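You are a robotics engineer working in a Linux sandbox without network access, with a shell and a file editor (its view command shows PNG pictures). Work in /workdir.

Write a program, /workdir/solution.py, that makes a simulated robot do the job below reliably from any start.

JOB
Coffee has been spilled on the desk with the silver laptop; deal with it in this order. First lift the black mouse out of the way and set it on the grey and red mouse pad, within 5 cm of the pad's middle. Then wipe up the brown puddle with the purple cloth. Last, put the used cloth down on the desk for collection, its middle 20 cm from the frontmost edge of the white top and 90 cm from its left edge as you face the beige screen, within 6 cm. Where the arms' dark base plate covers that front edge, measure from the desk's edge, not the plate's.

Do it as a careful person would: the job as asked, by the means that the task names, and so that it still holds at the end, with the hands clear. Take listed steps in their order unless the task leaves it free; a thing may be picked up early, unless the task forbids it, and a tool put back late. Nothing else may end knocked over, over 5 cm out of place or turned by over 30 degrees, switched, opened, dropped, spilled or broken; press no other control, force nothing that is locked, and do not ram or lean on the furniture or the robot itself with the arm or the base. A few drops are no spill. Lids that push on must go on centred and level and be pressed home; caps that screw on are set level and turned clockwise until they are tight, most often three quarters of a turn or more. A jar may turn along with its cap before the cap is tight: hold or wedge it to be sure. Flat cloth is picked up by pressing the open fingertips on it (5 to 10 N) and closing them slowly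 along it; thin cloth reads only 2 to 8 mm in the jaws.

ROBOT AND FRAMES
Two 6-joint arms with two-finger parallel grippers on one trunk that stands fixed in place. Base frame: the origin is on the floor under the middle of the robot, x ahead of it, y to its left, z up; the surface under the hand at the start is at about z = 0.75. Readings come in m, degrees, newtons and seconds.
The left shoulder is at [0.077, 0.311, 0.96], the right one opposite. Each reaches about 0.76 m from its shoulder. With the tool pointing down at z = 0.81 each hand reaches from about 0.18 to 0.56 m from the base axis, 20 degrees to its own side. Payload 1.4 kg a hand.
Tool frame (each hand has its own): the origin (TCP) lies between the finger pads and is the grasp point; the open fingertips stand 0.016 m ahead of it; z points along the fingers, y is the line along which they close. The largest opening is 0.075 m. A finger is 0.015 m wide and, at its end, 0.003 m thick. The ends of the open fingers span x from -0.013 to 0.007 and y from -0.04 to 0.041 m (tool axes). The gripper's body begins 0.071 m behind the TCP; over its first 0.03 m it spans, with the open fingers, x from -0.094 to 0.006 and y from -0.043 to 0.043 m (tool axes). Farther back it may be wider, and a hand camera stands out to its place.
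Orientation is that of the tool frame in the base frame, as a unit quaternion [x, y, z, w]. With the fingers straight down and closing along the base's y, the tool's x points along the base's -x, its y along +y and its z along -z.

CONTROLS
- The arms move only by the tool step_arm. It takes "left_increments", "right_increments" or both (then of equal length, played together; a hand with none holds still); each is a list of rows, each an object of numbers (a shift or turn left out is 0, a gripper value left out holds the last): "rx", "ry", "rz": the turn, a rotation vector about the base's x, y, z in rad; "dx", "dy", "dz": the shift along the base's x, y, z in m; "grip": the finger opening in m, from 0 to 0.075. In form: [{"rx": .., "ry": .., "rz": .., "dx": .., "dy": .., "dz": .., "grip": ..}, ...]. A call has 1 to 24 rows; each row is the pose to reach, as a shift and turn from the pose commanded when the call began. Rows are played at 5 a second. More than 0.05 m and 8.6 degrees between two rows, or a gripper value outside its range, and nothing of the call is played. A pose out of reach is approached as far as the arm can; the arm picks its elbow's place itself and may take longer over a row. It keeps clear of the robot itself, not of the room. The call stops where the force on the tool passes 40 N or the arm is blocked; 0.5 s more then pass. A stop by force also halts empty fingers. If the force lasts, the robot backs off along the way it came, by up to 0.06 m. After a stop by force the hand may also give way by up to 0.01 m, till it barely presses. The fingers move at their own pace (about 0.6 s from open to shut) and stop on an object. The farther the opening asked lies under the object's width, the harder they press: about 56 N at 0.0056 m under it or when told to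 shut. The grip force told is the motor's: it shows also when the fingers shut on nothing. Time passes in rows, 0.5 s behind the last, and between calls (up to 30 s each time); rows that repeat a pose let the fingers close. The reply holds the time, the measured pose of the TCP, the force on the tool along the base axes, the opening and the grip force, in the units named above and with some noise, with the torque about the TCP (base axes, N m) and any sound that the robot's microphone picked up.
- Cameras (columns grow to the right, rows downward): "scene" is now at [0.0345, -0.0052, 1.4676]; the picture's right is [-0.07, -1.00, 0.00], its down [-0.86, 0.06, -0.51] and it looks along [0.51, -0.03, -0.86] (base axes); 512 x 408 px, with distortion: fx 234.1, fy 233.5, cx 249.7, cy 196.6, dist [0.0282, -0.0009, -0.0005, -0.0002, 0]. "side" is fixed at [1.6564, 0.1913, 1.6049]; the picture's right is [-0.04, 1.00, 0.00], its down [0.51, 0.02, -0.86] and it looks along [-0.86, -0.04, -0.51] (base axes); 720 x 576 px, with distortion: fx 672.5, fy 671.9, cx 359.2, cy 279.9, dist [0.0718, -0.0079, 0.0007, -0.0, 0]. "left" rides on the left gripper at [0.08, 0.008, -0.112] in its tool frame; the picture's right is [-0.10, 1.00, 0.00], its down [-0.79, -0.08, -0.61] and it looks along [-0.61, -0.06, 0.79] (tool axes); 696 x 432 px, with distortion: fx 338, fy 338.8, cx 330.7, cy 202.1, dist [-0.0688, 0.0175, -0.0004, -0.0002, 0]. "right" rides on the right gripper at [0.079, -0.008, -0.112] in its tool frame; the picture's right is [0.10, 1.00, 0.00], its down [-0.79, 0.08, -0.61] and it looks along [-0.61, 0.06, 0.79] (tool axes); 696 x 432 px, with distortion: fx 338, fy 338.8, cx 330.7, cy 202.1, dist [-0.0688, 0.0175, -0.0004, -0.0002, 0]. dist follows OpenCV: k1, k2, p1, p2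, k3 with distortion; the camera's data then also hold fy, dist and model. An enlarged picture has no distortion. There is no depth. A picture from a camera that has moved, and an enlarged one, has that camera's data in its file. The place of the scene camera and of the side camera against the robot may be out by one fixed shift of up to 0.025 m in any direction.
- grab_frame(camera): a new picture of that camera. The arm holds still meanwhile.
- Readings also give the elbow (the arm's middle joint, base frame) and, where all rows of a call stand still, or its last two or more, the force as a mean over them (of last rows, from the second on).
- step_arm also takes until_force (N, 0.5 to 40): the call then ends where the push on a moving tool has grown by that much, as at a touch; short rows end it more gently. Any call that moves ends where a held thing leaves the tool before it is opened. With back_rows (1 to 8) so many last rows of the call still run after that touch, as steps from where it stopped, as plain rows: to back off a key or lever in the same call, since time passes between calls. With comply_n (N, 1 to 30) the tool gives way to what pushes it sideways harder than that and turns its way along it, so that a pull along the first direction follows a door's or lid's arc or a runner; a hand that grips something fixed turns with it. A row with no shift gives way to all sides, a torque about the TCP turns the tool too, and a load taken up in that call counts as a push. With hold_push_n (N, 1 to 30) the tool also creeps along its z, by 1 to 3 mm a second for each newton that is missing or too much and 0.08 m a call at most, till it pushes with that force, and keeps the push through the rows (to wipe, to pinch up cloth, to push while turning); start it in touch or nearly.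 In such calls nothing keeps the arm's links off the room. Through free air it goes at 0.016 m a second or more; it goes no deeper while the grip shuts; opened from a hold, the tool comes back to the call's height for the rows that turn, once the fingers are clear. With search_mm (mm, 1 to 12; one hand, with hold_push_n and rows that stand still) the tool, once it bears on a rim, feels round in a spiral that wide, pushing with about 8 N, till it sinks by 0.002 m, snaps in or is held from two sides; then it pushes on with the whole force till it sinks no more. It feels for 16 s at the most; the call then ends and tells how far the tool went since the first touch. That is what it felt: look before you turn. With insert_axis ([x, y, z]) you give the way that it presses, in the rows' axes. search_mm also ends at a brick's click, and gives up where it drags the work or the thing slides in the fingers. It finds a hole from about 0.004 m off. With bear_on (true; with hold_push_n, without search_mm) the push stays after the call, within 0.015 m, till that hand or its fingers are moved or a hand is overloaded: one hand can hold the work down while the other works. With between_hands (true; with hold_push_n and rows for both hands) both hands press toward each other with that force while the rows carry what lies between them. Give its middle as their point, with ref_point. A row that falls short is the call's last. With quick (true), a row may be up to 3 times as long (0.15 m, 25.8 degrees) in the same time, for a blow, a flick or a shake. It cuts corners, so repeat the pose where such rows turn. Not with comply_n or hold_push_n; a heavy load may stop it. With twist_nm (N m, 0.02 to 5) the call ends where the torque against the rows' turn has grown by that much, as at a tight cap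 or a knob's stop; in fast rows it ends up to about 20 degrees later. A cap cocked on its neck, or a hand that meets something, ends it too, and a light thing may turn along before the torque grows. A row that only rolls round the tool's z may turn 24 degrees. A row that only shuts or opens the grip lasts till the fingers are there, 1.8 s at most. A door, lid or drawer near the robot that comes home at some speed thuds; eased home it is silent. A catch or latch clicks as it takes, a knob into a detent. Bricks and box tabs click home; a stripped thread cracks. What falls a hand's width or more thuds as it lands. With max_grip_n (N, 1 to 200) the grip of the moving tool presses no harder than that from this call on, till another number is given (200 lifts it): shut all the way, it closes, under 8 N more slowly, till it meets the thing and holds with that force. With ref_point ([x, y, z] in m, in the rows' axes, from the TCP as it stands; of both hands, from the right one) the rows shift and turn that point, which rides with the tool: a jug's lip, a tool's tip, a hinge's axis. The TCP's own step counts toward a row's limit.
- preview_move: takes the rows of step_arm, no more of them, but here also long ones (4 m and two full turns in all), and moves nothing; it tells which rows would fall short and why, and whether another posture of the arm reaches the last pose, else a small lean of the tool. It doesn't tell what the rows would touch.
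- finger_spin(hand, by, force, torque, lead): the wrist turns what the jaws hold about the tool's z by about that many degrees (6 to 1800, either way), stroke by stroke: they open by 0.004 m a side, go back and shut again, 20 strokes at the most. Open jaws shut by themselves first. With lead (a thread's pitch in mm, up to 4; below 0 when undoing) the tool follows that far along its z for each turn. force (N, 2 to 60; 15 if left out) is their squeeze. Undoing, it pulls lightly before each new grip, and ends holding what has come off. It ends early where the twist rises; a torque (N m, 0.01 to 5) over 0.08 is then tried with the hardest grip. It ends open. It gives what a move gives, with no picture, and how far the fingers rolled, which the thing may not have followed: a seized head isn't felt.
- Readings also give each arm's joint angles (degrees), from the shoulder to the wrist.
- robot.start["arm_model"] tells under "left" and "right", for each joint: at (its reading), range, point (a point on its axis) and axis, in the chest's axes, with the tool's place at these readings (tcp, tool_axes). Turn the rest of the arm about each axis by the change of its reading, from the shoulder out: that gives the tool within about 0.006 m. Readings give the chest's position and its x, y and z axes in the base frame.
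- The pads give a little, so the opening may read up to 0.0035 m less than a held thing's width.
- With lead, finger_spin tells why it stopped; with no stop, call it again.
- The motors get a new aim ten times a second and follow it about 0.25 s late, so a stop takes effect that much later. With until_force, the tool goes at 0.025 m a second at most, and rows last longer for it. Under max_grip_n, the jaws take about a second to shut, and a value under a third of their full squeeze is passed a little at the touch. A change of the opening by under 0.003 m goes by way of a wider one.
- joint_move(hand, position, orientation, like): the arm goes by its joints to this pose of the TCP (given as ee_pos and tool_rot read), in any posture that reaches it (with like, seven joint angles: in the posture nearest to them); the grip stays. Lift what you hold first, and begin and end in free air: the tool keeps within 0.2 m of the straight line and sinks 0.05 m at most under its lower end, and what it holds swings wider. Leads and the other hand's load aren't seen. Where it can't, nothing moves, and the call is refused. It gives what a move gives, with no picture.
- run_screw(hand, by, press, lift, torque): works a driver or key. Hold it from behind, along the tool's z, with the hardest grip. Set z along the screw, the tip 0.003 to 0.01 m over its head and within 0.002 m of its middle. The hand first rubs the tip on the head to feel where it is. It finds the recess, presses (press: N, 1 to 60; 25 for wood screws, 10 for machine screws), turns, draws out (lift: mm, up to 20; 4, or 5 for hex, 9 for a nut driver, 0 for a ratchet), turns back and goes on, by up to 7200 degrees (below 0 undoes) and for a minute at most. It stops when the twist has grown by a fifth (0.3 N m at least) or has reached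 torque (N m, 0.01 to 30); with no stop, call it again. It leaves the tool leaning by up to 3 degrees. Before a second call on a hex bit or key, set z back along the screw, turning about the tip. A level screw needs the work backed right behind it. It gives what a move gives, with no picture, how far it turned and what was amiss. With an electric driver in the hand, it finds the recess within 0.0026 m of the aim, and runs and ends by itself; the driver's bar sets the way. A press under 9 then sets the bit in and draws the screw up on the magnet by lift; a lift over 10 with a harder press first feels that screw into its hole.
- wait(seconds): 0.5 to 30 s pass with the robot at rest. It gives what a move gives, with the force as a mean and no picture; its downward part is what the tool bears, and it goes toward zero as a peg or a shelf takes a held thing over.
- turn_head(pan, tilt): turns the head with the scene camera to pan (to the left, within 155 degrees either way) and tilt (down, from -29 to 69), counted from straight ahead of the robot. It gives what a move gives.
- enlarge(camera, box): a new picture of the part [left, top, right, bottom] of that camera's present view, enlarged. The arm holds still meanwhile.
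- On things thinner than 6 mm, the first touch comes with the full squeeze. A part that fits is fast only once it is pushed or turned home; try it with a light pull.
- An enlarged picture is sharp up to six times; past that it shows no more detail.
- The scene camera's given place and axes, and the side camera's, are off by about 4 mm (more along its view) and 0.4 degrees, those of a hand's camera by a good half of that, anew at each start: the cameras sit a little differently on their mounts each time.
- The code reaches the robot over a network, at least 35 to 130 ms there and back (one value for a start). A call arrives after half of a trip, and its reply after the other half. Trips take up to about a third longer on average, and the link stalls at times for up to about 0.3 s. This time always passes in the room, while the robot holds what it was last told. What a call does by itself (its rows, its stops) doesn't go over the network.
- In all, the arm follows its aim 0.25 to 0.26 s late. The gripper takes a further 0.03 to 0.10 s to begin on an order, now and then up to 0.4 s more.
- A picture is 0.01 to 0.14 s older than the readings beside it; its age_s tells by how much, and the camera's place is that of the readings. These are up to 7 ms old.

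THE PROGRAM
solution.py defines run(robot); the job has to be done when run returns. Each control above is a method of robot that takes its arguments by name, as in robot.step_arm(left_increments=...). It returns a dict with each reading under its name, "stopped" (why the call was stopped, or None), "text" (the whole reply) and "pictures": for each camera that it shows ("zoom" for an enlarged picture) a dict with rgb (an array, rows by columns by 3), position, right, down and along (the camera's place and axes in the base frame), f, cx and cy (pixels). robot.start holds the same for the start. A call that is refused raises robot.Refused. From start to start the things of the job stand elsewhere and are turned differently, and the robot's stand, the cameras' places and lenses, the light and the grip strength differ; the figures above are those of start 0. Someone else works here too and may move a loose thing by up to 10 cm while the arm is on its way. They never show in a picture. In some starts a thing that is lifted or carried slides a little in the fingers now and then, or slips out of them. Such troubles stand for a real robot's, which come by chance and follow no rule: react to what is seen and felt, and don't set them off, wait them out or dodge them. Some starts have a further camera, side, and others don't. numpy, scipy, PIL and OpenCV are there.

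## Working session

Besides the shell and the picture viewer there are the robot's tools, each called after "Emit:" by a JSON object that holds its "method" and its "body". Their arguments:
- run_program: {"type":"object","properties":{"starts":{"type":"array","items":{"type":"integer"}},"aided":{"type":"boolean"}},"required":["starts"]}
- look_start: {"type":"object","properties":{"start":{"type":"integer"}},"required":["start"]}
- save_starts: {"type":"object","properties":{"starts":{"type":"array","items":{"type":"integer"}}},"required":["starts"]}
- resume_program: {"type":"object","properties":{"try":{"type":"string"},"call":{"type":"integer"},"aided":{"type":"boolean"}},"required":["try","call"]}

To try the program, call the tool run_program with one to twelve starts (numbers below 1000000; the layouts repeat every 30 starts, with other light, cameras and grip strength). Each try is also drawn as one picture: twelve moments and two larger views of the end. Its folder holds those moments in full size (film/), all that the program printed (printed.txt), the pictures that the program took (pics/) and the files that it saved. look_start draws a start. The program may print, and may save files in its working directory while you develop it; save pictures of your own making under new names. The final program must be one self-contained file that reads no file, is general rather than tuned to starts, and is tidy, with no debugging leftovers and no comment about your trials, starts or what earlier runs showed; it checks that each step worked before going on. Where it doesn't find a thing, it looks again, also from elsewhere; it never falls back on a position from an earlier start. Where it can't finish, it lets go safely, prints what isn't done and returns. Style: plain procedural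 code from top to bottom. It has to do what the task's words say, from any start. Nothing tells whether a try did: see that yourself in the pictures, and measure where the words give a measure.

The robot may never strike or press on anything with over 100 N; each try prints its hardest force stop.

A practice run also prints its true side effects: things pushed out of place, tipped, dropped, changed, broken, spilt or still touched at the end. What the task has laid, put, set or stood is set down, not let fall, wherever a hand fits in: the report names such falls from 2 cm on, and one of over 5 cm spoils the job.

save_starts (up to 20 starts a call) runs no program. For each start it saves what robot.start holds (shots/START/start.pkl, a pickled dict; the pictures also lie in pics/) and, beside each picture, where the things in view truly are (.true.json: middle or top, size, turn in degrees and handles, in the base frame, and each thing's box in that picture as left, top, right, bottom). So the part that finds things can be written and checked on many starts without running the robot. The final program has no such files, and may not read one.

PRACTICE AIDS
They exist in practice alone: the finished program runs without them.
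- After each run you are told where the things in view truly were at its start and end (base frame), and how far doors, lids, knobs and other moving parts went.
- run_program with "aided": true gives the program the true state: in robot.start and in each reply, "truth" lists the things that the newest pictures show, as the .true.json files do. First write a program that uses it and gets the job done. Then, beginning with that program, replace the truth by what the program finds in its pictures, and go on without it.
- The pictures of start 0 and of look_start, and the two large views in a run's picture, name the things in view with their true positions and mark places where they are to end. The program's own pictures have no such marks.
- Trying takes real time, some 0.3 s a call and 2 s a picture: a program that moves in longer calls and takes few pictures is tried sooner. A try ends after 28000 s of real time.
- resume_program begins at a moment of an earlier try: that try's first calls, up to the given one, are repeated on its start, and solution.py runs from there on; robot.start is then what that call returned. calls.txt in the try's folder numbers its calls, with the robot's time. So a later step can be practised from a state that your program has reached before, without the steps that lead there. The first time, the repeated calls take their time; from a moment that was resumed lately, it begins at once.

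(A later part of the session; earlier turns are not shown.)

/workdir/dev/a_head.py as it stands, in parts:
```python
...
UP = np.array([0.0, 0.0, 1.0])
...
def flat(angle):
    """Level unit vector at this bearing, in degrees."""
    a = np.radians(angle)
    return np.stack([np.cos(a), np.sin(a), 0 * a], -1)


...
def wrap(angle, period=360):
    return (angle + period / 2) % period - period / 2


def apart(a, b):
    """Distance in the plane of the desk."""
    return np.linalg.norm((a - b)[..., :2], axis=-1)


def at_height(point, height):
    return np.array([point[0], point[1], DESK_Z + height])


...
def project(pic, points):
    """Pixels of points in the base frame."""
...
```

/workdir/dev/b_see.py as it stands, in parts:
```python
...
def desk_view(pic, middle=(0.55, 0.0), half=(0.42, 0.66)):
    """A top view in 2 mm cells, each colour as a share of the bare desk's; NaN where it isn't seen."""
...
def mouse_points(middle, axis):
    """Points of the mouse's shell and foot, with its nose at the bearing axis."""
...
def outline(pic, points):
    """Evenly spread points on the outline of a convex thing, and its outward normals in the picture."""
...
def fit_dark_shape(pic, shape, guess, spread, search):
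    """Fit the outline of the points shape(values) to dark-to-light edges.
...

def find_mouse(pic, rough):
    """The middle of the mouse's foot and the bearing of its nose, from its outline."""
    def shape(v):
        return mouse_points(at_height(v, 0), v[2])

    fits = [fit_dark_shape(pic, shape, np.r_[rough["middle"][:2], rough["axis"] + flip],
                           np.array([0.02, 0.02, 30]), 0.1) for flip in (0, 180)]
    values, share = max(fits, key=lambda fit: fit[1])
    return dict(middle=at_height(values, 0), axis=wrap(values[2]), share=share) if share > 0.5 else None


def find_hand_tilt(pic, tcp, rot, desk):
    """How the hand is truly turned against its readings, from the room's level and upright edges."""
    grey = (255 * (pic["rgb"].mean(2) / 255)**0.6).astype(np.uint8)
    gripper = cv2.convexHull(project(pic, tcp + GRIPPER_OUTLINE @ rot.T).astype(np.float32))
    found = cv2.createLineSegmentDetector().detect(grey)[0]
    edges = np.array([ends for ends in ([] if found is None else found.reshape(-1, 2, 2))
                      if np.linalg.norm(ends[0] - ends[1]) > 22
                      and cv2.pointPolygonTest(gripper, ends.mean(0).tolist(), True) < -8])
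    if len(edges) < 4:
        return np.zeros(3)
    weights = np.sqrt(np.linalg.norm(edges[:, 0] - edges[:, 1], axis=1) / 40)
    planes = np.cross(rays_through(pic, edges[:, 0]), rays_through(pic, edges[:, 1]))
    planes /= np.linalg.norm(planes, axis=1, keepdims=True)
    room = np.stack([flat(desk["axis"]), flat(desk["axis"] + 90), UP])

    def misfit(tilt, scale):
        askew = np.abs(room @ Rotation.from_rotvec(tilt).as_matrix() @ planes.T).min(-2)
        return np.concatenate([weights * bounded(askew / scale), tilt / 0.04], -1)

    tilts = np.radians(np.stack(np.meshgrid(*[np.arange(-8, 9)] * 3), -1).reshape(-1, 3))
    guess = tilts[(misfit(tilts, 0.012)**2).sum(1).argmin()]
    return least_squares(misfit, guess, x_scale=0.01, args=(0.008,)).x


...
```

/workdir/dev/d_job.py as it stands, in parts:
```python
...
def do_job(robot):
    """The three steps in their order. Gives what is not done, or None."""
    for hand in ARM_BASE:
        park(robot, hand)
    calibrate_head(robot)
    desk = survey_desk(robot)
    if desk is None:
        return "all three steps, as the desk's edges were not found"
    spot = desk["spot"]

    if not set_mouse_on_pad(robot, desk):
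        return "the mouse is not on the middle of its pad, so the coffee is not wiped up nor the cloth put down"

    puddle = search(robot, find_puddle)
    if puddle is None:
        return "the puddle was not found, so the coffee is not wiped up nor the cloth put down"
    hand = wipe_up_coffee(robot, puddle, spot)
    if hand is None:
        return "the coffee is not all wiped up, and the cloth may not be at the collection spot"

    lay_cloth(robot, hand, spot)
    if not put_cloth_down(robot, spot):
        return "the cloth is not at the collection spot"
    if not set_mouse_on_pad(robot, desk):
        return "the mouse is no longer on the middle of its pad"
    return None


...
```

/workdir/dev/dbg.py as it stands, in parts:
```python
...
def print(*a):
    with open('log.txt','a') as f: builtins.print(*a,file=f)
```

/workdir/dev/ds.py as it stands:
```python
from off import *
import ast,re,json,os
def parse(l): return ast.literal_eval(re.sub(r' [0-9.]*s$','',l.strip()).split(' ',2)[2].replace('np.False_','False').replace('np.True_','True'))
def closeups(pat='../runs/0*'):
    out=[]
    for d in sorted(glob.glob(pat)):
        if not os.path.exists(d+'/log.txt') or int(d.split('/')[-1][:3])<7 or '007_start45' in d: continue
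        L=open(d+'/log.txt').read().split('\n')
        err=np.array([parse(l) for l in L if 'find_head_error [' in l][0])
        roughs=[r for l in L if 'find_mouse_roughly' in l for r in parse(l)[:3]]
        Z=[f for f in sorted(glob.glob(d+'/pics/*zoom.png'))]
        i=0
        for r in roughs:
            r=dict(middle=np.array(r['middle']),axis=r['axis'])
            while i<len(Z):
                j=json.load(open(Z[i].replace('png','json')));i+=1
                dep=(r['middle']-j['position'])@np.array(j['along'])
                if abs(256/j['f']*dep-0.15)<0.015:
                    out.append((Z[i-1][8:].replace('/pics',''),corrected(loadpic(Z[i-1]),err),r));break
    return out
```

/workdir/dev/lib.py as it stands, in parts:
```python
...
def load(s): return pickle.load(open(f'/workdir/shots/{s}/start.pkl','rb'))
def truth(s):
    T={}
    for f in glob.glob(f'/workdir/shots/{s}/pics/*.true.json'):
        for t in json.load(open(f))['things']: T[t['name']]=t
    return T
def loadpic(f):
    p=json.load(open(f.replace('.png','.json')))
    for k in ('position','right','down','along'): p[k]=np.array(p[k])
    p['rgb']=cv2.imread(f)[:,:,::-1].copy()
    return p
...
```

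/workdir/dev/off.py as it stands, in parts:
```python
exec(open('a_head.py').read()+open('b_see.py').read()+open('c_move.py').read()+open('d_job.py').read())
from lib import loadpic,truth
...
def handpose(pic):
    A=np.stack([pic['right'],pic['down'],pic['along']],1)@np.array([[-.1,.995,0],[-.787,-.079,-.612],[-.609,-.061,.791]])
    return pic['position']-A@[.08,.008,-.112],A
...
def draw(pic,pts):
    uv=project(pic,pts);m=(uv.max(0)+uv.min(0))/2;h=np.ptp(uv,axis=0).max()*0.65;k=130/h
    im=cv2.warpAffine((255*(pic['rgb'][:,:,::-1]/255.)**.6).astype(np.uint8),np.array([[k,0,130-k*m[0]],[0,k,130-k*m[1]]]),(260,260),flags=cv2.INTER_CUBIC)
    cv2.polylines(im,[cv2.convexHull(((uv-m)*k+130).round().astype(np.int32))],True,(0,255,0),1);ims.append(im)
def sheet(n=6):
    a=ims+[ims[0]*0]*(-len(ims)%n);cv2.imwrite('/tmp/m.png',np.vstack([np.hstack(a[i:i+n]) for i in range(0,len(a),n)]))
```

View /tmp/m.png

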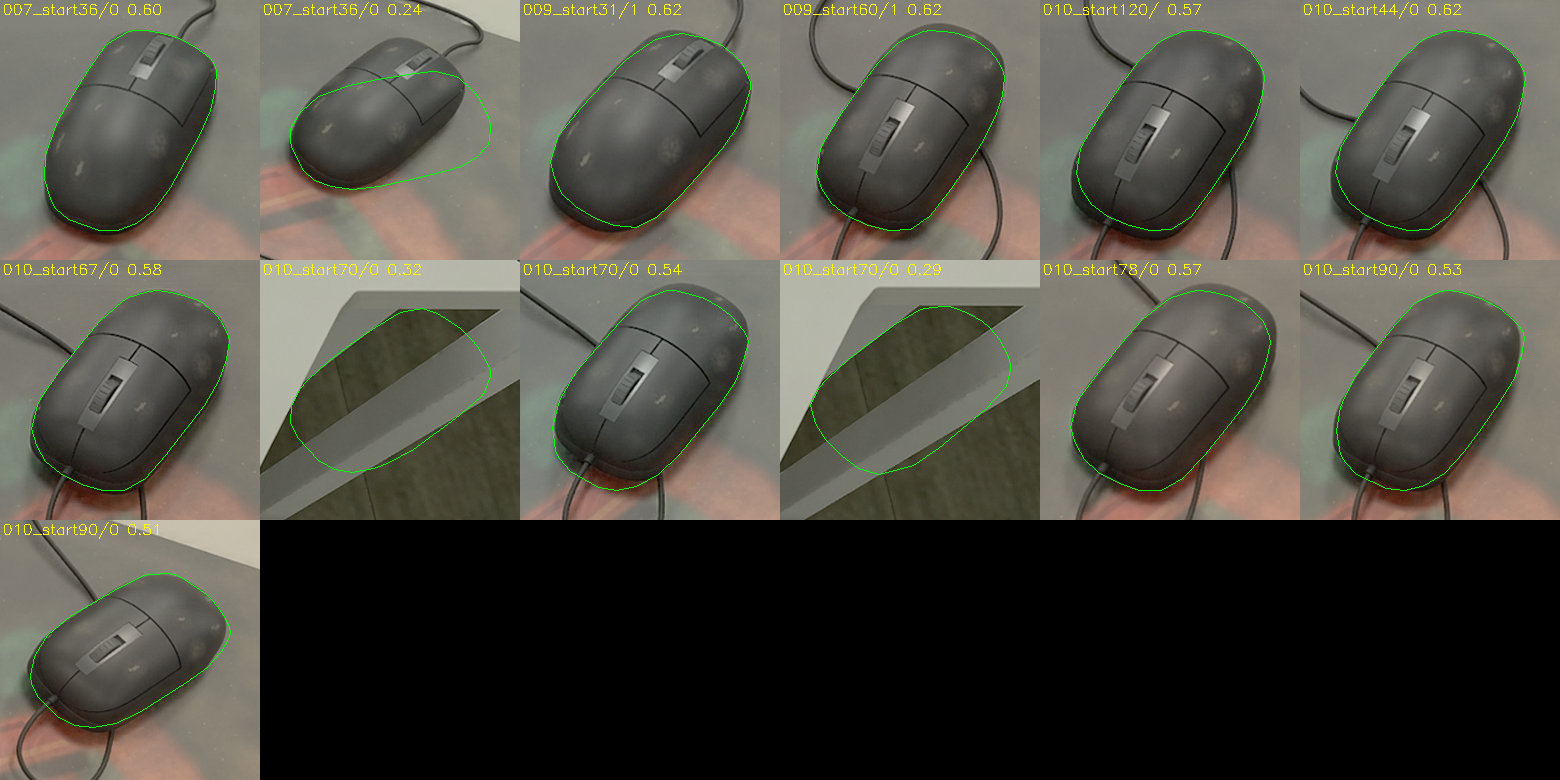

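```bash
cd /workdir/dev; python3 - <<'E'
s=open('b_see.py').read()
a=s.index("def find_mouse(pic, rough):"); b=s.index("def find_hand_tilt")
s=s[:a]+'''def find_mouse(pic, rough):
    """The middle of the mouse's foot and the bearing of its nose, from its outline and its wheel."""
    def fit(middle, axis):
        return fit_dark_shape(pic, lambda v: mouse_points(at_height(v, 0), v[2]),
                              np.r_[middle[:2], axis], np.array([0.02, 0.02, 30]), 0.1)

    fits = [fit(rough["middle"], rough["axis"] + turn) for turn in (-15, 0, 15, 165, 180, 195)]
    values, share = max(fits, key=lambda found: found[1])
    detail = ndimage.gaussian_filter(np.abs(ndimage.gaussian_laplace(pic["rgb"].mean(2), 1.2)), 5)
    ends = project(pic, at_height(values, 0.033) + 0.028 * flat(values[2] + np.array([0, 180])))
    if ndimage.map_coordinates(detail, ends.T[::-1], order=1).argmax() == 1:
        values, _ = fit(values, values[2] + 180)
    return dict(middle=at_height(values, 0), axis=wrap(values[2]), share=share) if share > 0.4 else None


'''+s[b:]
open('b_see.py','w').write(s)
E
cat > t10.py <<'E'
from ds import *
import off
for n,pic,r in closeups():
    t=time.process_time();m=find_mouse(pic,r);t=time.process_time()-t
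    s=int(n.split('start')[1].split('/')[0])%30;T=truth(s).get('mouse')
    uv=project(pic,r['middle']+.02*UP).astype(int);c=np.median(pic['rgb'][uv[1]-25:uv[1]+25,uv[0]-25:uv[0]+25].reshape(-1,3),0)
    if m is None: print(n,'NONE',r,c);continue
    e=''
    if T and apart(np.array(T['middle']),m['middle'])<.012: e=f"err {(m['middle']-T['middle'])[:2]*1000} {wrap(m['axis']-T['turn']-90):.1f}" if 'turn' in T else str(T)
    print(n,(m['middle'][:2]*1000).round(),round(m['axis']),round(m['share'],2),e,f'{t:.2f}')
E
python3 t10.py | cut -c1-200
```

```text
Traceback (most recent call last):
  File "/workdir/dev/t10.py", line 9, in <module>
    if T and apart(np.array(T['middle']),m['middle'])<.012: e=f"err {(m['middle']-T['middle'])[:2]*1000} {wrap(m['axis']-T['turn']-90):.1f}" if 'turn' in T else str(T)
                            ~^^^^^^^^^^
KeyError: 'middle'
```

```bash
cd /workdir/dev; python3 -c "
from lib import *
print(truth(0)['mouse'])"
```

```text
{'name': 'mouse', 'centre': [0.6, 0.266, 0.768], 'size': [0.063, 0.117, 0.036], 'yaw': 156.0, 'tilt': 0, 'foot_top_z': [0.75, 0.786], 'box': [248, 275, 262, 306]}
```

```bash
cd /workdir/dev; sed -i "s/T\['middle'\]/T['centre']/g; s/T\['turn'\]/T['yaw']/g; s/'turn' in T/'yaw' in T/" t10.py; python3 t10.py | cut -c1-170
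```

```text
007_start30/018_zoom.png [601. 265.] -114 0.81 err [ 1.  -0.9] -0.4 0.28
007_start30/062_zoom.png [651. -54.] 147 0.74  0.25
007_start34/008_zoom.png [692.  56.] 120 0.79 err [-1.3  1.1] 0.1 0.26
007_start34/026_zoom.png [680.  38.] 144 0.83  0.27
007_start34/057_zoom.png [ 598. -107.] 143 0.83  0.25
007_start35/026_zoom.png [688. 159.] 48 0.86 err [-1.5  0.3] -0.1 0.23
007_start35/045_zoom.png [692. 182.] 35 0.88  0.24
007_start35/096_zoom.png [ 596. -103.] -32 0.81  0.25
007_start36/018_zoom.png [624. 425.] 79 0.82 err [4.  2.8] 0.1 0.25
007_start36/059_zoom.png [659.  -7.] -23 0.62  0.29
007_start36/066_zoom.png [657.  -5.] -23 0.74  0.28
007_start36/070_zoom.png [659. -10.] -25 0.64  0.24
007_start37/018_zoom.png [674. 353.] -130 0.93 err [-3.1 -0.8] -0.3 0.23
007_start37/060_zoom.png [644. -57.] 148 0.82  0.23
008_start40/018_zoom.png [534. 307.] -96 0.85 err [-0.2 -1.6] -0.6 0.27
008_start40/060_zoom.png [605. -59.] 146 0.76  0.24
008_start45/018_zoom.png [609. 350.] -82 0.83 err [ 0.4 -1.3] 0.3 0.25
008_start45/052_zoom.png [610.   4.] -27 0.72  0.25
008_start47/018_zoom.png [600. 234.] 75 0.82 err [1.9 1. ] -0.0 0.25
008_start47/055_zoom.png [611. -63.] -33 0.68  0.25
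009_start31/017_zoom.png [557. 249.] -78 0.83 err [3.5 0.9] 0.7 0.25
009_start31/053_zoom.png [641. -95.] -37 0.68  0.30
009_start31/122_zoom.png [641. -95.] -37 0.62  0.29
009_start38/018_zoom.png [707. 368.] -155 0.74 err [ 0.  -0.1] 1.9 0.24
009_start38/051_zoom.png [604.   4.] 143 0.64  0.25
009_start38/149_zoom.png [604.   4.] 143 0.65  0.29
009_start42/017_zoom.png [640. 194.] 131 0.74 err [-0.4 -1.6] -0.5 0.25
009_start42/054_zoom.png [ 603. -104.] 145 0.68  0.25
009_start42/132_zoom.png [ 603. -104.] 144 0.68  0.25
009_start48/018_zoom.png [643. 282.] -122 0.76 err [ 0.6 -0.6] 0.8 0.29
009_start48/064_zoom.png [613. -48.] 144 0.64  0.26
009_start48/142_zoom.png [613. -48.] 144 0.64  0.25
009_start60/018_zoom.png [593. 264.] -114 0.93 err [-6.9 -1.8] -0.2 0.24
009_start60/060_zoom.png [635. -47.] 150 0.64  0.26
009_start60/130_zoom.png [635. -47.] 150 0.64  0.26
009_start64/008_zoom.png [691.  56.] 120 0.78 err [-2.4  1.3] 0.1 0.25
009_start64/025_zoom.png [682.  36.] 142 0.83  0.25
009_start64/056_zoom.png [ 600. -106.] 143 0.85  0.25
009_start64/170_zoom.png [ 600. -106.] 143 0.86  0.25
010_start120/018_zoom.png [600. 266.] -114 0.78 err [0.4 0.1] -0.3 0.29
010_start120/071_zoom.png [659. -56.] 151 0.57  0.25
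010_start44/018_zoom.png [492. 279.] -127 0.75 err [-1.  -2.4] 0.0 0.25
010_start44/063_zoom.png [606. -58.] 150 0.62  0.26
010_start49/018_zoom.png [632. 322.] -112 0.92 err [-5.8 -1.5] 0.5 0.23
010_start49/057_zoom.png [646. -49.] 150 0.81  0.25
010_start67/017_zoom.png [677. 352.] -130 0.76 err [-0.2 -2. ] 0.4 0.24
010_start67/055_zoom.png [662. -64.] 147 0.58  0.25
010_start68/018_zoom.png [704. 366.] -156 0.86 err [-3.1 -1.8] 1.4 0.25
010_start68/056_zoom.png [602.   1.] 147 0.69  0.25
010_start70/017_zoom.png [531. 308.] -95 0.85 err [-2.8 -1. ] -0.1 0.29
010_start70/018_zoom.png NONE {'middle': array([ 0.3, -0.4,  0.8]), 'axis': 126.7112} [28. 27. 16.]
010_start70/066_zoom.png [602. -56.] 146 0.82  0.27
010_start70/067_zoom.png NONE {'middle': array([ 0.3, -0.4,  0.8]), 'axis': 126.8107} [28. 27. 16.]
010_start78/017_zoom.png [643. 281.] -122 0.78 err [ 1.  -1.8] 0.8 0.31
010_start78/028_zoom.png [643. 281.] -122 0.76 err [ 1.  -1.7] 0.8 0.30
010_start78/068_zoom.png [605. -43.] 146 0.57  0.26
010_start90/017_zoom.png [602. 267.] -114 0.79 err [2.2 1.3] -0.4 0.31
010_start90/061_zoom.png [663. -55.] 150 0.53  0.29
010_start90/067_zoom.png [660. -55.] 150 0.53  0.30
```

```bash
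cd /workdir/dev; cat > t11.py <<'E'
from ds import *
C=closeups('../runs/0[01][890]*')
for d in sorted(set(n.split('/')[0] for n,_,_ in C)):
    L=open('../runs/'+d+'/log.txt').read().split('\n')
    desk=[parse(l) for l in L if 'find_desk {' in l][0]
    o=[]
    for f in sorted(glob.glob('../runs/'+d+'/pics/*left.png'))[1:]:
        k=f.split('/')[-1]
        n,pic,r=[c for c in C if c[0].startswith(d+'/') and c[0].split('/')[1]<k and c[2]['middle'][0]>.4][-1]
        m=find_mouse(pic,r);hp=loadpic(f);tcp,R=handpose(hp)
        tilt=find_hand_tilt(hp,tcp,R,desk)
        def shape(v):
            return tcp + (mouse_points(m["middle"], m["axis"] + v[3]) - tcp - v[:3]) @ Rotation.from_rotvec(tilt).as_matrix()
        v,s=fit_dark_shape(hp, shape, np.zeros(4), np.array([0.01, 0.01, 0.006, 2]), 0.4)
        o.append(f'{v[:3]*1000} {s:.2f}')
    print(d,o)
E
python3 t11.py; cd ..; for s in 31 38 42 48 64; do echo $s; grep "find_smears\|>> pick_cloth\|>> lay_cloth\|find_cloth\|handover\|left the\|heard" runs/009_start$s/log.txt | cut -c1-140; grep -A1 "<< touch_down" runs/009_start$s/log.txt | tail -1 | cut -c1-60; grep -B1 "<< touch_down" runs/009_start$s/log.txt | tail -2 | head -1| cut -c1-60; done
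```

```text
008_start40 ['[1.5 1.  0.6] 0.74', '[ 1.3  0.5 -0.6] 0.67']
008_start45 ['[ 0.2 -0.6  3. ] 0.71', '[-3.2 -0.2  3.4] 0.68']
008_start47 ['[3.7 2.8 2.6] 0.78', '[2.1 1.8 3.3] 0.79']
009_start31 ['[ 0.4 -2.  -1.7] 0.76', '[ 0.8 -1.  -2.6] 0.82']
009_start38 ['[-0.5  3.9 -2.4] 0.65', '[ 0.2  1.6 -3.7] 0.56']
009_start42 ['[ 6.  -7.2 -8.3] 0.68', '[ 5.7 -5.6 -8.1] 0.65']
009_start48 ['[-4.3  9.6 -6.3] 0.74', '[-5.   6.6 -8.8] 0.75']
009_start60 ['[-3.5  3.1 -2.2] 0.74', '[-4.9  2.5 -2.3] 0.69']
009_start64 ['[ 1.7 -4.3 -0.8] 0.76', '[ 1.3 -3.2 -0.1] 0.71']
010_start120 ['[-0.1  6.  -0.4] 0.69', '[-0.8  3.4 -1.2] 0.72']
010_start44 ['[ 1.9 -0.3  2.2] 0.71', '[ 3.  -0.5  1.2] 0.67']
010_start49 ['[-3.3  6.2 -1.3] 0.67', '[-5.3  4.1 -1. ] 0.72']
010_start67 ['[-0.9  3.   0.7] 0.69', '[-0.9  0.1  0.4] 0.75']
010_start68 ['[-8.8  0.6 -2.2] 0.69', '[-8.1 -1.4 -3.9] 0.60']
010_start70 ['[-2.8 -0.6  2.4] 0.74', '[-3.8  0.2 -0.2] 0.67']
010_start78 ['[ -9.3   6.8 -11.3] 0.44', '[ -9.1   1.3 -10.3] 0.46', '[ -9.5   5.7 -10.7] 0.47', '[ -2.7   4.3 -10.6] 0.65']
010_start90 ['[ 3.8  7.4 -4.1] 0.64', '[ 1.6  4.1 -2.5] 0.74']
31
  = find_cloth {'middle': [0.6792, -0.3864, 0.75]} 0.1s
>> pick_cloth ['right', {'middle': [0.6792, -0.3864, 0.75]}]
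  = find_smears 2068pts@[0.479, 0.079, 0.75] 0.0s
  = find_smears [] 0.0s
  = find_smears [] 0.0s
>> lay_cloth ['right', [0.3587, -0.0819, 0.75]]
  = find_cloth {'middle': [0.3631, -0.093, 0.75]} 0.1s
    145.6 r n=3 p=[ 0.359 -0.084  0.788]  tilt=20 F=[0.4, 0.
    134.7 r n=1 p=[ 0.36  -0.081  0.792] e=[1.  0.7 2.5] lat
38
  = find_cloth {'middle': [0.6239, -0.2827, 0.75]} 0.1s
>> pick_cloth ['right', {'middle': [0.6239, -0.2827, 0.75]}]
  = find_smears 1843pts@[0.422, 0.178, 0.75] 0.0s
  = find_smears [] 0.0s
  = find_smears [] 0.0s
>> lay_cloth ['right', [0.3093, 0.0084, 0.75]]
  = find_cloth {'middle': [0.3429, 0.0106, 0.75]} 0.1s
>> pick_cloth ['left', {'middle': [0.3429, 0.0106, 0.75]}]
>> lay_cloth ['left', [0.3093, 0.0084, 0.75]]
  = find_cloth {'middle': [0.3255, -0.0037, 0.75]} 0.1s
    176.6 l n=3 p=[0.311 0.007 0.796]  tilt=21 F=[1.3, -0.4,
    174.1 l n=1 p=[0.31  0.007 0.794] e=[ 0.8 -1.2  3.7] lat
42
  = find_cloth {'middle': [0.6229, -0.3842, 0.75]} 0.1s
>> pick_cloth ['right', {'middle': [0.6229, -0.3842, 0.75]}]
  = find_smears 1951pts@[0.428, 0.076, 0.75] 0.0s
  = find_smears [] 0.0s
  = find_smears [] 0.0s
>> lay_cloth ['right', [0.3125, -0.0995, 0.75]]
  = find_cloth {'middle': [0.3257, -0.1014, 0.75]} 0.1s
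    153.2 r n=3 p=[ 0.313 -0.098  0.79 ]  tilt=21 F=[-0.5, -
    141.8 r n=1 p=[ 0.314 -0.098  0.79 ] e=[1.4 1.1 2.4] lat
48
  = find_cloth {'middle': [0.6252, -0.3334, 0.75]} 0.1s
>> pick_cloth ['right', {'middle': [0.6252, -0.3334, 0.75]}]
  = find_smears 1987pts@[0.427, 0.127, 0.75] 0.0s
  = find_smears [] 0.0s
  = find_smears [] 0.0s
>> lay_cloth ['right', [0.3017, -0.0399, 0.75]]
  = find_cloth {'middle': [0.3139, -0.0416, 0.75]} 0.1s
    180.3 r n=3 p=[ 0.302 -0.039  0.786]  tilt=21 F=[-1.2, 0
    178.7 r n=1 p=[ 0.303 -0.038  0.789] e=[1.3 2.  2.6] lat
64
  = find_cloth {'middle': [0.4181, -0.3228, 0.75]} 0.1s
  = find_handover_spot [0.31, 0.018, 0.75] 0.2s
>> pick_cloth ['right', {'middle': [0.4181, -0.3228, 0.75]}]
>> lay_cloth ['right', [0.31, 0.018, 0.75]]
  = find_cloth {'middle': [0.3108, 0.027, 0.75]} 0.1s
>> pick_cloth ['left', {'middle': [0.3108, 0.027, 0.75]}]
  = find_smears 1691pts@[0.598, 0.147, 0.75] 0.0s
  = find_smears [] 0.0s
  = find_smears [] 0.0s
>> lay_cloth ['left', [0.4005, 0.1004, 0.75]]
  = find_cloth {'middle': [0.4278, 0.102, 0.75]} 0.1s
    186.6 l n=3 p=[0.399 0.101 0.785]  tilt=20 F=[-1.3, 0.3,
    185.1 l n=1 p=[0.401 0.099 0.788] e=[ 0.8 -1.   1.2] lat
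```

```bash
cd /workdir/dev; cat > tint.py <<'E'
from ds import *
import sys
T=[]
for d in sorted(glob.glob(sys.argv[1])):
    Z=[f for f in sorted(glob.glob(d+'/pics/*zoom.png')) if json.load(open(f.replace('png','json')))['f']<500]
    pic=loadpic(Z[-1]);pic['arms']=np.zeros((0,3))
    sh,pl=desk_view(pic,(0.52,0.03),(0.3,0.36))
    t=cv2.GaussianBlur(np.nan_to_num(np.log(sh[...,0]/sh[...,2])),(0,0),2)
    a=np.clip(np.nan_to_num(sh)*200,0,255).astype(np.uint8)[::-1,::-1,::-1]
    b=cv2.applyColorMap(np.clip(128+t/0.04*128,0,255).astype(np.uint8)[::-1,::-1],cv2.COLORMAP_JET)
    im=np.ascontiguousarray(np.hstack([a,b]));cv2.putText(im,d.split('/')[-1],(4,290),0,.6,(0,0,0),2);T.append(im)
T+=[T[0]*0]*(len(T)%2)
cv2.imwrite('/tmp/m.png',np.vstack([np.hstack(T[i:i+2]) for i in range(0,len(T),2)]))
E
python3 tint.py '../runs/009_*'
```

```text
(no output)
```

View /tmp/m.png

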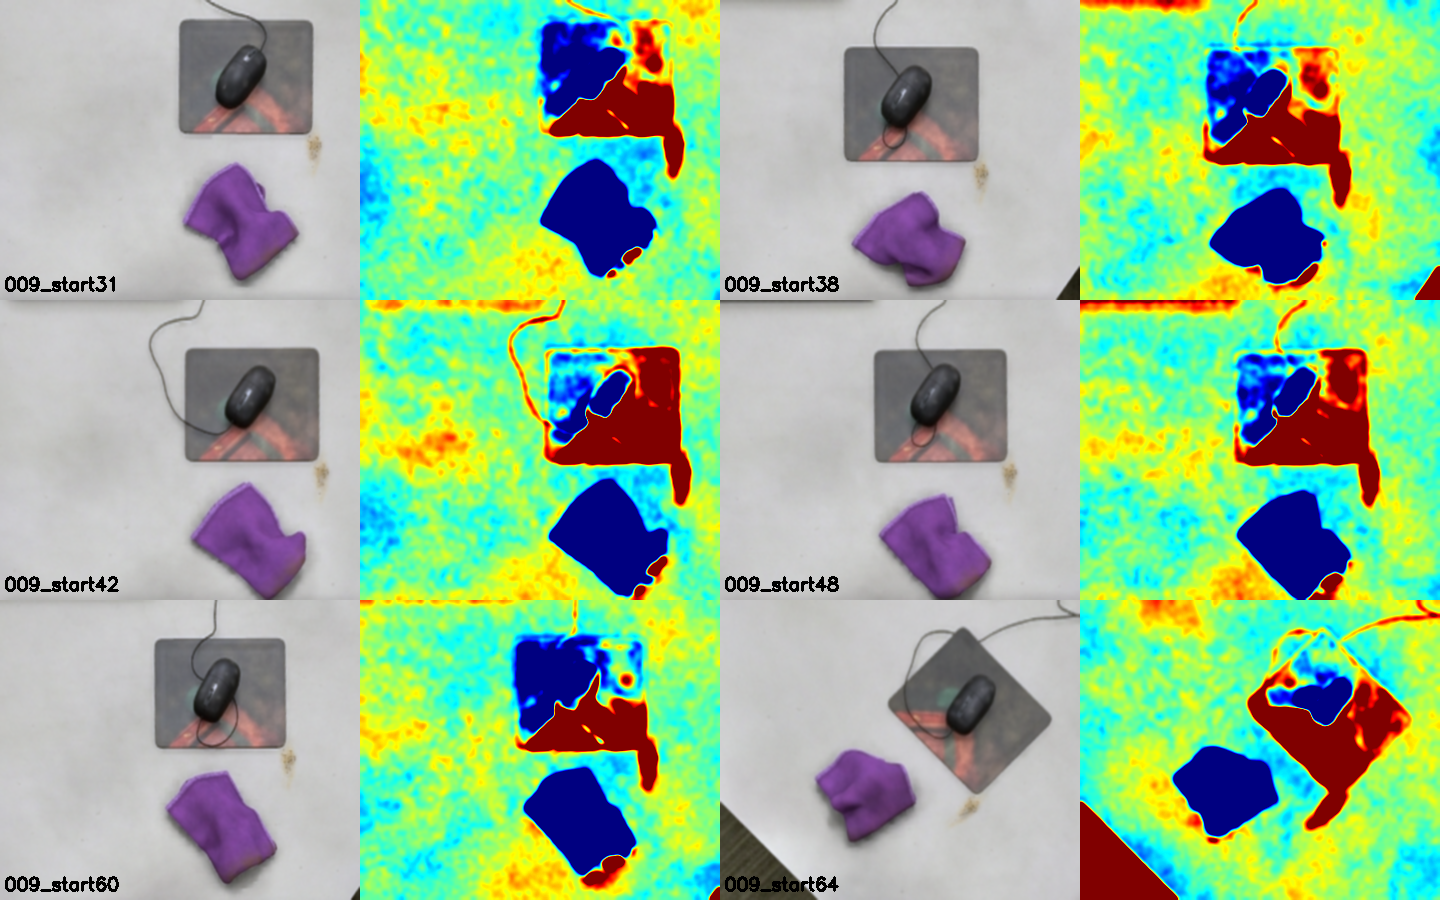

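```bash
cd /workdir/dev; cat > tint2.py <<'E'
from ds import *
import sys
R=[]
for d in sorted(glob.glob(sys.argv[1])):
    L=open(d+'/log.txt').read().split('\n')
    c=np.array(ast.literal_eval([l for l in L if 'find_puddle ' in l and 'None' not in l][0].split('@')[1].rsplit(' ',1)[0]))
    A=sorted(glob.glob(d+'/pics/*zoom.png'));J=[json.load(open(f.replace('png','json'))) for f in A]
    S=[f for f,j in zip(A,J) if abs(256/j['f']*((c-j['position'])@np.array(j['along']))-.2)<.012]
    first=[f for f,j in zip(A,J) if j['f']<450 and f<S[0]][1]
    T=[];o=[]
    for f in [first]+S:
        pic=loadpic(f);pic['arms']=np.zeros((0,3))
        sh,pl=desk_view(pic,c if f!=first else c-[0,.15,0],(0.16,0.16) if f!=first else (0.16,0.26))
        t=cv2.GaussianBlur(np.nan_to_num(np.log(sh[...,0]/sh[...,2])),(0,0),2)
        r=apart(pl,c);o.append(round(float(np.median(t[r<.035])),4))
        T.append(np.clip(np.nan_to_num(sh)*200,0,255).astype(np.uint8)[::-1,::-1,::-1] if f==first else cv2.applyColorMap(np.clip(128+t/0.05*128,0,255).astype(np.uint8)[::-1,::-1],cv2.COLORMAP_JET))
    print(d,o);R.append(np.hstack(T))
w=max(r.shape[1] for r in R)
cv2.imwrite('/tmp/m.png',np.vstack([np.pad(r,((0,0),(0,w-r.shape[1]),(0,0))) for r in R]))
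E
python3 tint2.py '../runs/009_*'
```

```text
../runs/009_start31 [1.6612, 0.0447, 0.0071, -0.0007]
../runs/009_start38 [1.6488, 0.0378, 0.0065, 0.0008]
../runs/009_start42 [1.7959, 0.0425, 0.0045, 0.0015]
../runs/009_start48 [1.8401, 0.0384, 0.003, 0.0005]
../runs/009_start60 [1.8196, 0.0433, 0.0069, 0.0013]
../runs/009_start64 [1.4156, 0.0429, 0.0046, -0.0008]
```

View /tmp/m.png

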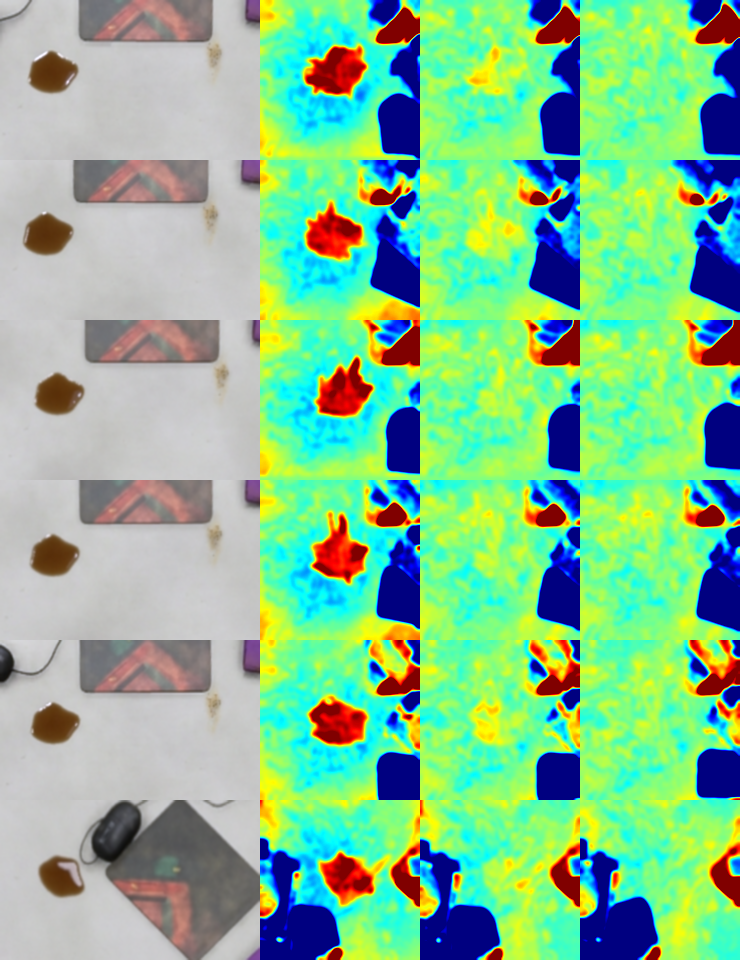

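```bash
cd /workdir/dev; grep -h "gap=0.00\|gap=-0\|gap=0.0 " ../runs/009_start64/log.txt | head -3 | cut -c1-170; cat > t11.py <<'E'
from ds import *
import pickle
C=closeups('../runs/0[01][890]*');D=[]
for d in sorted(set(n.split('/')[0] for n,_,_ in C)):
    L=open('../runs/'+d+'/log.txt').read().split('\n')
    desk=[parse(l) for l in L if 'find_desk {' in l][0]
    for f in sorted(glob.glob('../runs/'+d+'/pics/*left.png'))[1:]:
        k=f.split('/')[-1]
        n,pic,r=[c for c in C if c[0].startswith(d+'/') and c[0].split('/')[1]<k and c[2]['middle'][0]>.4][-1]
        m=find_mouse(pic,r);hp=loadpic(f);tcp,R=handpose(hp)
        tilt=find_hand_tilt(hp,tcp,R,desk)
        def shape(v):
            return tcp + (mouse_points(m["middle"], m["axis"] + v[3]) - tcp - v[:3]) @ Rotation.from_rotvec(tilt).as_matrix()
        F=[fit_dark_shape(hp, shape, np.array([0,0,z,0.]), np.array([0.01, 0.01, 0.006, 2]), 0.4) for z in (0,-.008,.008)]
        print(d,[f'{v[:3]*1000} {s:.2f}' for v,s in F])
        if F[0][1]<.62:
            draw(hp,shape(F[0][0]));draw(hp,shape(max(F,key=lambda f:f[1])[0]))
sheet(6)
E
python3 t11.py
```

```text
    8.1 l n=1 p=[0.255 0.403 0.998]  tilt=0 F=[0.9, 0.2, -0.8] gap=0.0001 gf=42.8  
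    12.5 l n=19 p=[0.694 0.135 0.84 ] e=[-1.   0.8  8.6] lat=0.5 er=0.9 tilt=46 F=[-12.2, 3.3, 0.7] gap=0.0001 gf=42.7  
    13.2 l n=1 p=[0.696 0.134 0.831] e=[ 1.5 -0.4 -0.1] lat=0.0 er=0.4 tilt=45 F=[-15.6, 5.1, -0.2] gap=0.0001 gf=43.1  
008_start40 ['[1.5 1.  0.6] 0.74', '[1.5 1.3 0.5] 0.72', '[1.4 0.6 0.9] 0.74']
008_start40 ['[ 1.3  0.5 -0.6] 0.67', '[ 1.3  0.8 -0.7] 0.67', '[ 1.2  0.4 -0.6] 0.67']
008_start45 ['[ 0.2 -0.6  3. ] 0.71', '[ 0.4 -0.9  2.8] 0.76', '[ 0.3 -0.6  3. ] 0.74']
008_start45 ['[-3.2 -0.2  3.4] 0.68', '[-2.7 -0.9  2.4] 0.81', '[-3.2 -0.4  3.2] 0.71']
008_start47 ['[3.7 2.8 2.6] 0.78', '[4.4 3.6 1.8] 0.72', '[2.3 0.8 4.4] 0.64']
008_start47 ['[2.1 1.8 3.3] 0.79', '[2.1 1.9 3.3] 0.79', '[2.1 1.9 3.3] 0.79']
009_start31 ['[ 0.4 -2.  -1.7] 0.76', '[ 0.3 -1.8 -1.6] 0.79', '[ 0.7  0.7 -0.4] 0.90']
009_start31 ['[ 0.8 -1.  -2.6] 0.82', '[ 0.6 -1.7 -2.8] 0.75', '[ 0.8 -1.1 -2.6] 0.81']
009_start38 ['[-0.5  3.9 -2.4] 0.65', '[-0.7  3.8 -2.3] 0.65', '[-0.9  3.7 -2.2] 0.62']
009_start38 ['[ 0.2  1.6 -3.7] 0.56', '[ 0.3  1.6 -3.7] 0.58', '[ 0.1  1.4 -3.6] 0.56']
009_start42 ['[ 6.  -7.2 -8.3] 0.68', '[ 5.9 -6.9 -8.2] 0.69', '[ 3.6 -2.8 -5.5] 0.58']
009_start42 ['[ 5.7 -5.6 -8.1] 0.65', '[ 5.7 -5.8 -8.2] 0.65', '[ 5.7 -5.6 -8. ] 0.65']
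009_start48 ['[-4.3  9.6 -6.3] 0.74', '[-3.9 10.1 -6.6] 0.74', '[-4.  10.2 -6.5] 0.75']
009_start48 ['[-5.   6.6 -8.8] 0.75', '[-5.   7.4 -9.2] 0.71', '[-5.   6.9 -8.9] 0.75']
009_start60 ['[-3.5  3.1 -2.2] 0.74', '[-3.5  3.  -2.2] 0.75', '[-3.3  3.1 -2.4] 0.71']
009_start60 ['[-4.9  2.5 -2.3] 0.69', '[-4.9  2.7 -2.4] 0.69', '[-5.1  1.9 -2. ] 0.75']
009_start64 ['[ 1.7 -4.3 -0.8] 0.76', '[ 1.8 -4.6 -0.9] 0.69', '[ 1.4 -4.1 -0.7] 0.69']
009_start64 ['[ 1.3 -3.2 -0.1] 0.71', '[ 1.4 -3.1 -0. ] 0.75', '[ 1.1 -2.9  0.1] 0.76']
010_start120 ['[-0.1  6.  -0.4] 0.69', '[-0.1  5.8 -0.4] 0.69', '[-0.2  5.8 -0.3] 0.68']
010_start120 ['[-0.8  3.4 -1.2] 0.72', '[ 0.1  3.  -1.2] 0.71', '[-0.9  3.1 -1.1] 0.74']
010_start44 ['[ 1.9 -0.3  2.2] 0.71', '[ 1.7 -0.8  2.4] 0.69', '[ 1.8 -0.8  2.5] 0.72']
010_start44 ['[ 3.  -0.5  1.2] 0.67', '[3.1 0.  0.8] 0.62', '[ 2.8 -0.7  1.3] 0.65']
010_start49 ['[-3.3  6.2 -1.3] 0.67', '[-3.5  6.1 -1.3] 0.71', '[-3.6  5.8 -1.1] 0.71']
010_start49 ['[-5.3  4.1 -1. ] 0.72', '[-4.1  3.7 -1.1] 0.71', '[-5.5  3.5 -0.7] 0.72']
010_start67 ['[-0.9  3.   0.7] 0.69', '[-0.9  3.2  0.5] 0.68', '[-0.9  2.9  0.9] 0.72']
010_start67 ['[-0.9  0.1  0.4] 0.75', '[-1.1 -0.1  0.5] 0.75', '[-1.   0.   0.5] 0.75']
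010_start68 ['[-8.8  0.6 -2.2] 0.69', '[-8.6  0.7 -2.3] 0.69', '[-9.1  0.5 -2. ] 0.68']
010_start68 ['[-8.1 -1.4 -3.9] 0.60', '[-4.1  2.1 -6.8] 0.60', '[-7.9 -1.4 -4. ] 0.62']
010_start70 ['[-2.8 -0.6  2.4] 0.74', '[-2.7 -0.3  2.3] 0.69', '[-2.9 -0.5  2.4] 0.74']
010_start70 ['[-3.8  0.2 -0.2] 0.67', '[-3.8  0.3 -0.2] 0.67', '[-4.9 -0.3  0.3] 0.71']
010_start78 ['[ -9.3   6.8 -11.3] 0.44', '[ -9.2   7.1 -11.5] 0.44', '[-10.4   5.6 -10.5] 0.43']
010_start78 ['[ -9.1   1.3 -10.3] 0.46', '[ -1.7   8.3 -15. ] 0.49', '[ -9.2   1.2 -10.2] 0.44']
010_start78 ['[ -9.5   5.7 -10.7] 0.47', '[ -8.6   7.1 -11.6] 0.44', '[-10.    5.  -10.3] 0.44']
010_start78 ['[ -2.7   4.3 -10.6] 0.65', '[ -2.6   4.7 -10.6] 0.68', '[-5.2  2.7 -9. ] 0.60']
010_start90 ['[ 3.8  7.4 -4.1] 0.64', '[ 3.3  6.7 -3.8] 0.68', '[-0.3  1.8 -1.1] 0.62']
010_start90 ['[ 1.6  4.1 -2.5] 0.74', '[ 1.6  3.2 -2.3] 0.71', '[ 1.1  3.6 -2.3] 0.74']
```

View /tmp/m.png

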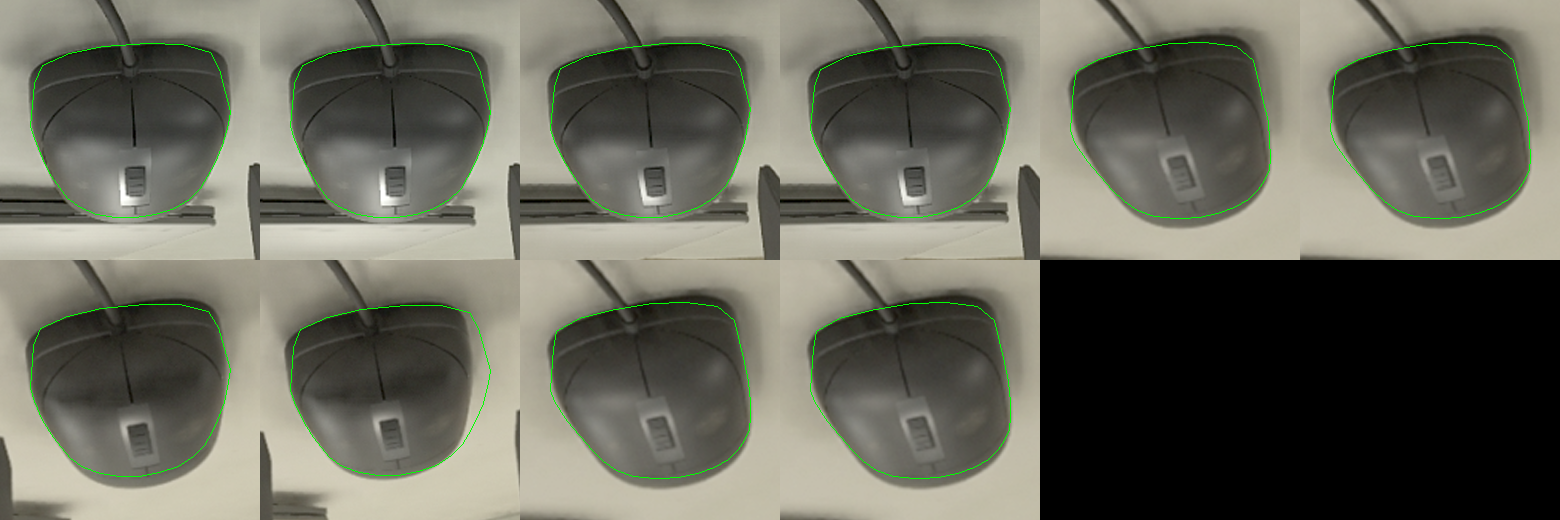

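```bash
cd /workdir/dev; cat > t12.py <<'E'
from ds import *
rng=np.random.default_rng(0)
C=closeups('../runs/0[01][890]*');S=[]
for d in sorted(set(n.split('/')[0] for n,_,_ in C)):
    L=open('../runs/'+d+'/log.txt').read().split('\n')
    desk=[parse(l) for l in L if 'find_desk {' in l][0]
    for f in sorted(glob.glob('../runs/'+d+'/pics/*left.png'))[1:]:
        k=f.split('/')[-1]
        n,pic,r=[c for c in C if c[0].startswith(d+'/') and c[0].split('/')[1]<k and c[2]['middle'][0]>.4][-1]
        m=find_mouse(pic,r);hp=loadpic(f);tcp,R=handpose(hp)
        tilt=find_hand_tilt(hp,tcp,R,desk)
        for i in range(13):
            off=flat(rng.uniform(0,360))*rng.uniform(.015,.1)*(i>0);da=rng.uniform(-15,15)*(i%2)
            def shape(v):
                return tcp + (mouse_points(m["middle"]+off, m["axis"]+da + v[3]) - tcp - v[:3]) @ Rotation.from_rotvec(tilt).as_matrix()
            v,s=fit_dark_shape(hp, shape, np.zeros(4), np.array([0.01, 0.01, 0.006, 2]), 0.4)
            if i==0: v0=v;continue
            S.append((s,np.linalg.norm(v[:3])<.025 and abs(v[3])<7,np.linalg.norm(v[:3]-v0[:3]-off),np.linalg.norm(off),da))
S=np.array(S);np.set_printoptions(precision=3)
for t in(.3,.35,.4): print(t,len(S),((S[:,0]>t)&(S[:,1]>0)&(S[:,2]>.012)).sum())
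print(S[(S[:,0]>.3)&(S[:,1]>0)&(S[:,2]>.012)])
E
python3 t12.py
```

```text
0.3 432 25
0.35 432 11
0.4 432 6
[[  0.347   1.      0.022   0.035  -0.   ]
 [  0.319   1.      0.069   0.065 -13.793]
 [  0.389   1.      0.012   0.029  11.503]
 [  0.375   1.      0.03    0.042   6.478]
 [  0.444   1.      0.013   0.031  14.266]
 [  0.403   1.      0.041   0.053  -0.   ]
 [  0.347   1.      0.066   0.069  -4.309]
 [  0.306   1.      0.053   0.062  -9.245]
 [  0.5     1.      0.027   0.04    0.   ]
 [  0.306   1.      0.075   0.084 -14.322]
 [  0.306   1.      0.042   0.051   3.709]
 [  0.347   1.      0.07    0.079   5.062]
 [  0.375   1.      0.062   0.054  -0.   ]
 [  0.306   1.      0.062   0.082  -9.378]
 [  0.333   1.      0.03    0.036  -6.169]
 [  0.306   1.      0.061   0.083  -5.046]
 [  0.569   1.      0.025   0.038  -3.731]
 [  0.347   1.      0.059   0.073  -2.936]
 [  0.389   1.      0.016   0.042   0.   ]
 [  0.333   1.      0.021   0.039   0.   ]
 [  0.319   1.      0.016   0.029 -12.349]
 [  0.333   1.      0.076   0.083 -10.451]
 [  0.389   1.      0.036   0.054  -0.   ]
 [  0.403   1.      0.031   0.026  -0.   ]
 [  0.569   1.      0.036   0.048   5.311]]
```

```bash
cd /workdir/dev; cat > t13.py <<'E'
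from ds import *
rng=np.random.default_rng(0)
def wide(pic,pts):
    grey=np.sqrt(cv2.GaussianBlur(pic["rgb"].astype(np.float32).mean(2),(0,0),1.0))
    w,n=outline(pic,pts);ring=project(pic,w@pts);size=np.sqrt(cv2.contourArea(ring.astype(np.float32)))
    i,o=(ndimage.map_coordinates(grey,(ring+k*.05*size*n).T[::-1],order=1,mode='nearest') for k in(-1,1))
    return [np.mean(o>i*t) for t in (1.05,1.1,1.2)]
C=closeups('../runs/0[01][890]*');S=[];T=[]
for d in sorted(set(n.split('/')[0] for n,_,_ in C)):
    L=open('../runs/'+d+'/log.txt').read().split('\n')
    desk=[parse(l) for l in L if 'find_desk {' in l][0]
    for f in sorted(glob.glob('../runs/'+d+'/pics/*left.png'))[1:]:
        k=f.split('/')[-1]
        n,pic,r=[c for c in C if c[0].startswith(d+'/') and c[0].split('/')[1]<k and c[2]['middle'][0]>.4][-1]
        m=find_mouse(pic,r);hp=loadpic(f);tcp,R=handpose(hp)
        tilt=find_hand_tilt(hp,tcp,R,desk)
        for i in range(13):
            off=flat(rng.uniform(0,360))*rng.uniform(.015,.1)*(i>0);da=rng.uniform(-15,15)*(i%2)
            def shape(v):
                return tcp + (mouse_points(m["middle"]+off, m["axis"]+da + v[3]) - tcp - v[:3]) @ Rotation.from_rotvec(tilt).as_matrix()
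            v,s=fit_dark_shape(hp, shape, np.zeros(4), np.array([0.01, 0.01, 0.006, 2]), 0.4)
            if i==0: v0=v;T.append([s]+wide(hp,shape(v)));continue
            if np.linalg.norm(v[:3])<.025 and abs(v[3])<7 and np.linalg.norm(v[:3]-v0[:3]-off)>.012 and s>.3: S.append([s]+wide(hp,shape(v))+[np.linalg.norm(v[:3]-v0[:3]-off),abs((v[:3]-v0[:3]-off)@flat(m['axis']+90))])
np.set_printoptions(precision=3)
print('true',np.percentile(T,[0,10,50],axis=0));print(np.array(S))
P=[]
for n,pic,r in C:
    m=find_mouse(pic,r)
    if m and r['middle'][1]<.02: P.append([m['share']]+wide(pic,mouse_points(m['middle'],m['axis'])))
print('pad',np.percentile(P,[0,10,50],axis=0))
E
python3 t13.py
```

```text
true [[0.444 0.778 0.778 0.764]
 [0.576 0.847 0.826 0.812]
 [0.694 1.    0.993 0.986]]
[[0.347 0.667 0.514 0.458 0.022 0.004]
 [0.319 0.347 0.306 0.25  0.069 0.033]
 [0.389 0.778 0.75  0.681 0.012 0.002]
 [0.375 0.667 0.611 0.556 0.03  0.008]
 [0.444 0.764 0.75  0.694 0.013 0.007]
 [0.403 0.486 0.375 0.278 0.041 0.006]
 [0.347 0.5   0.472 0.458 0.066 0.002]
 [0.306 0.569 0.528 0.528 0.053 0.003]
 [0.5   0.792 0.722 0.639 0.027 0.004]
 [0.306 0.625 0.583 0.542 0.075 0.001]
 [0.306 0.722 0.639 0.528 0.042 0.007]
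 [0.347 0.556 0.514 0.444 0.07  0.005]
 [0.375 0.403 0.389 0.139 0.062 0.051]
 [0.306 0.375 0.264 0.139 0.062 0.058]
 [0.333 0.556 0.403 0.389 0.03  0.003]
 [0.306 0.431 0.264 0.153 0.061 0.056]
 [0.569 0.764 0.722 0.625 0.025 0.001]
 [0.347 0.514 0.5   0.486 0.059 0.001]
 [0.389 0.583 0.514 0.486 0.016 0.004]
 [0.333 0.75  0.597 0.472 0.021 0.003]
 [0.319 0.833 0.806 0.736 0.016 0.005]
 [0.333 0.569 0.542 0.5   0.076 0.005]
 [0.389 0.722 0.653 0.528 0.036 0.008]
 [0.403 0.792 0.708 0.611 0.031 0.005]
 [0.569 0.764 0.681 0.611 0.036 0.003]]
pad [[0.528 0.806 0.806 0.778]
 [0.569 0.824 0.819 0.792]
 [0.646 0.972 0.965 0.931]]
```

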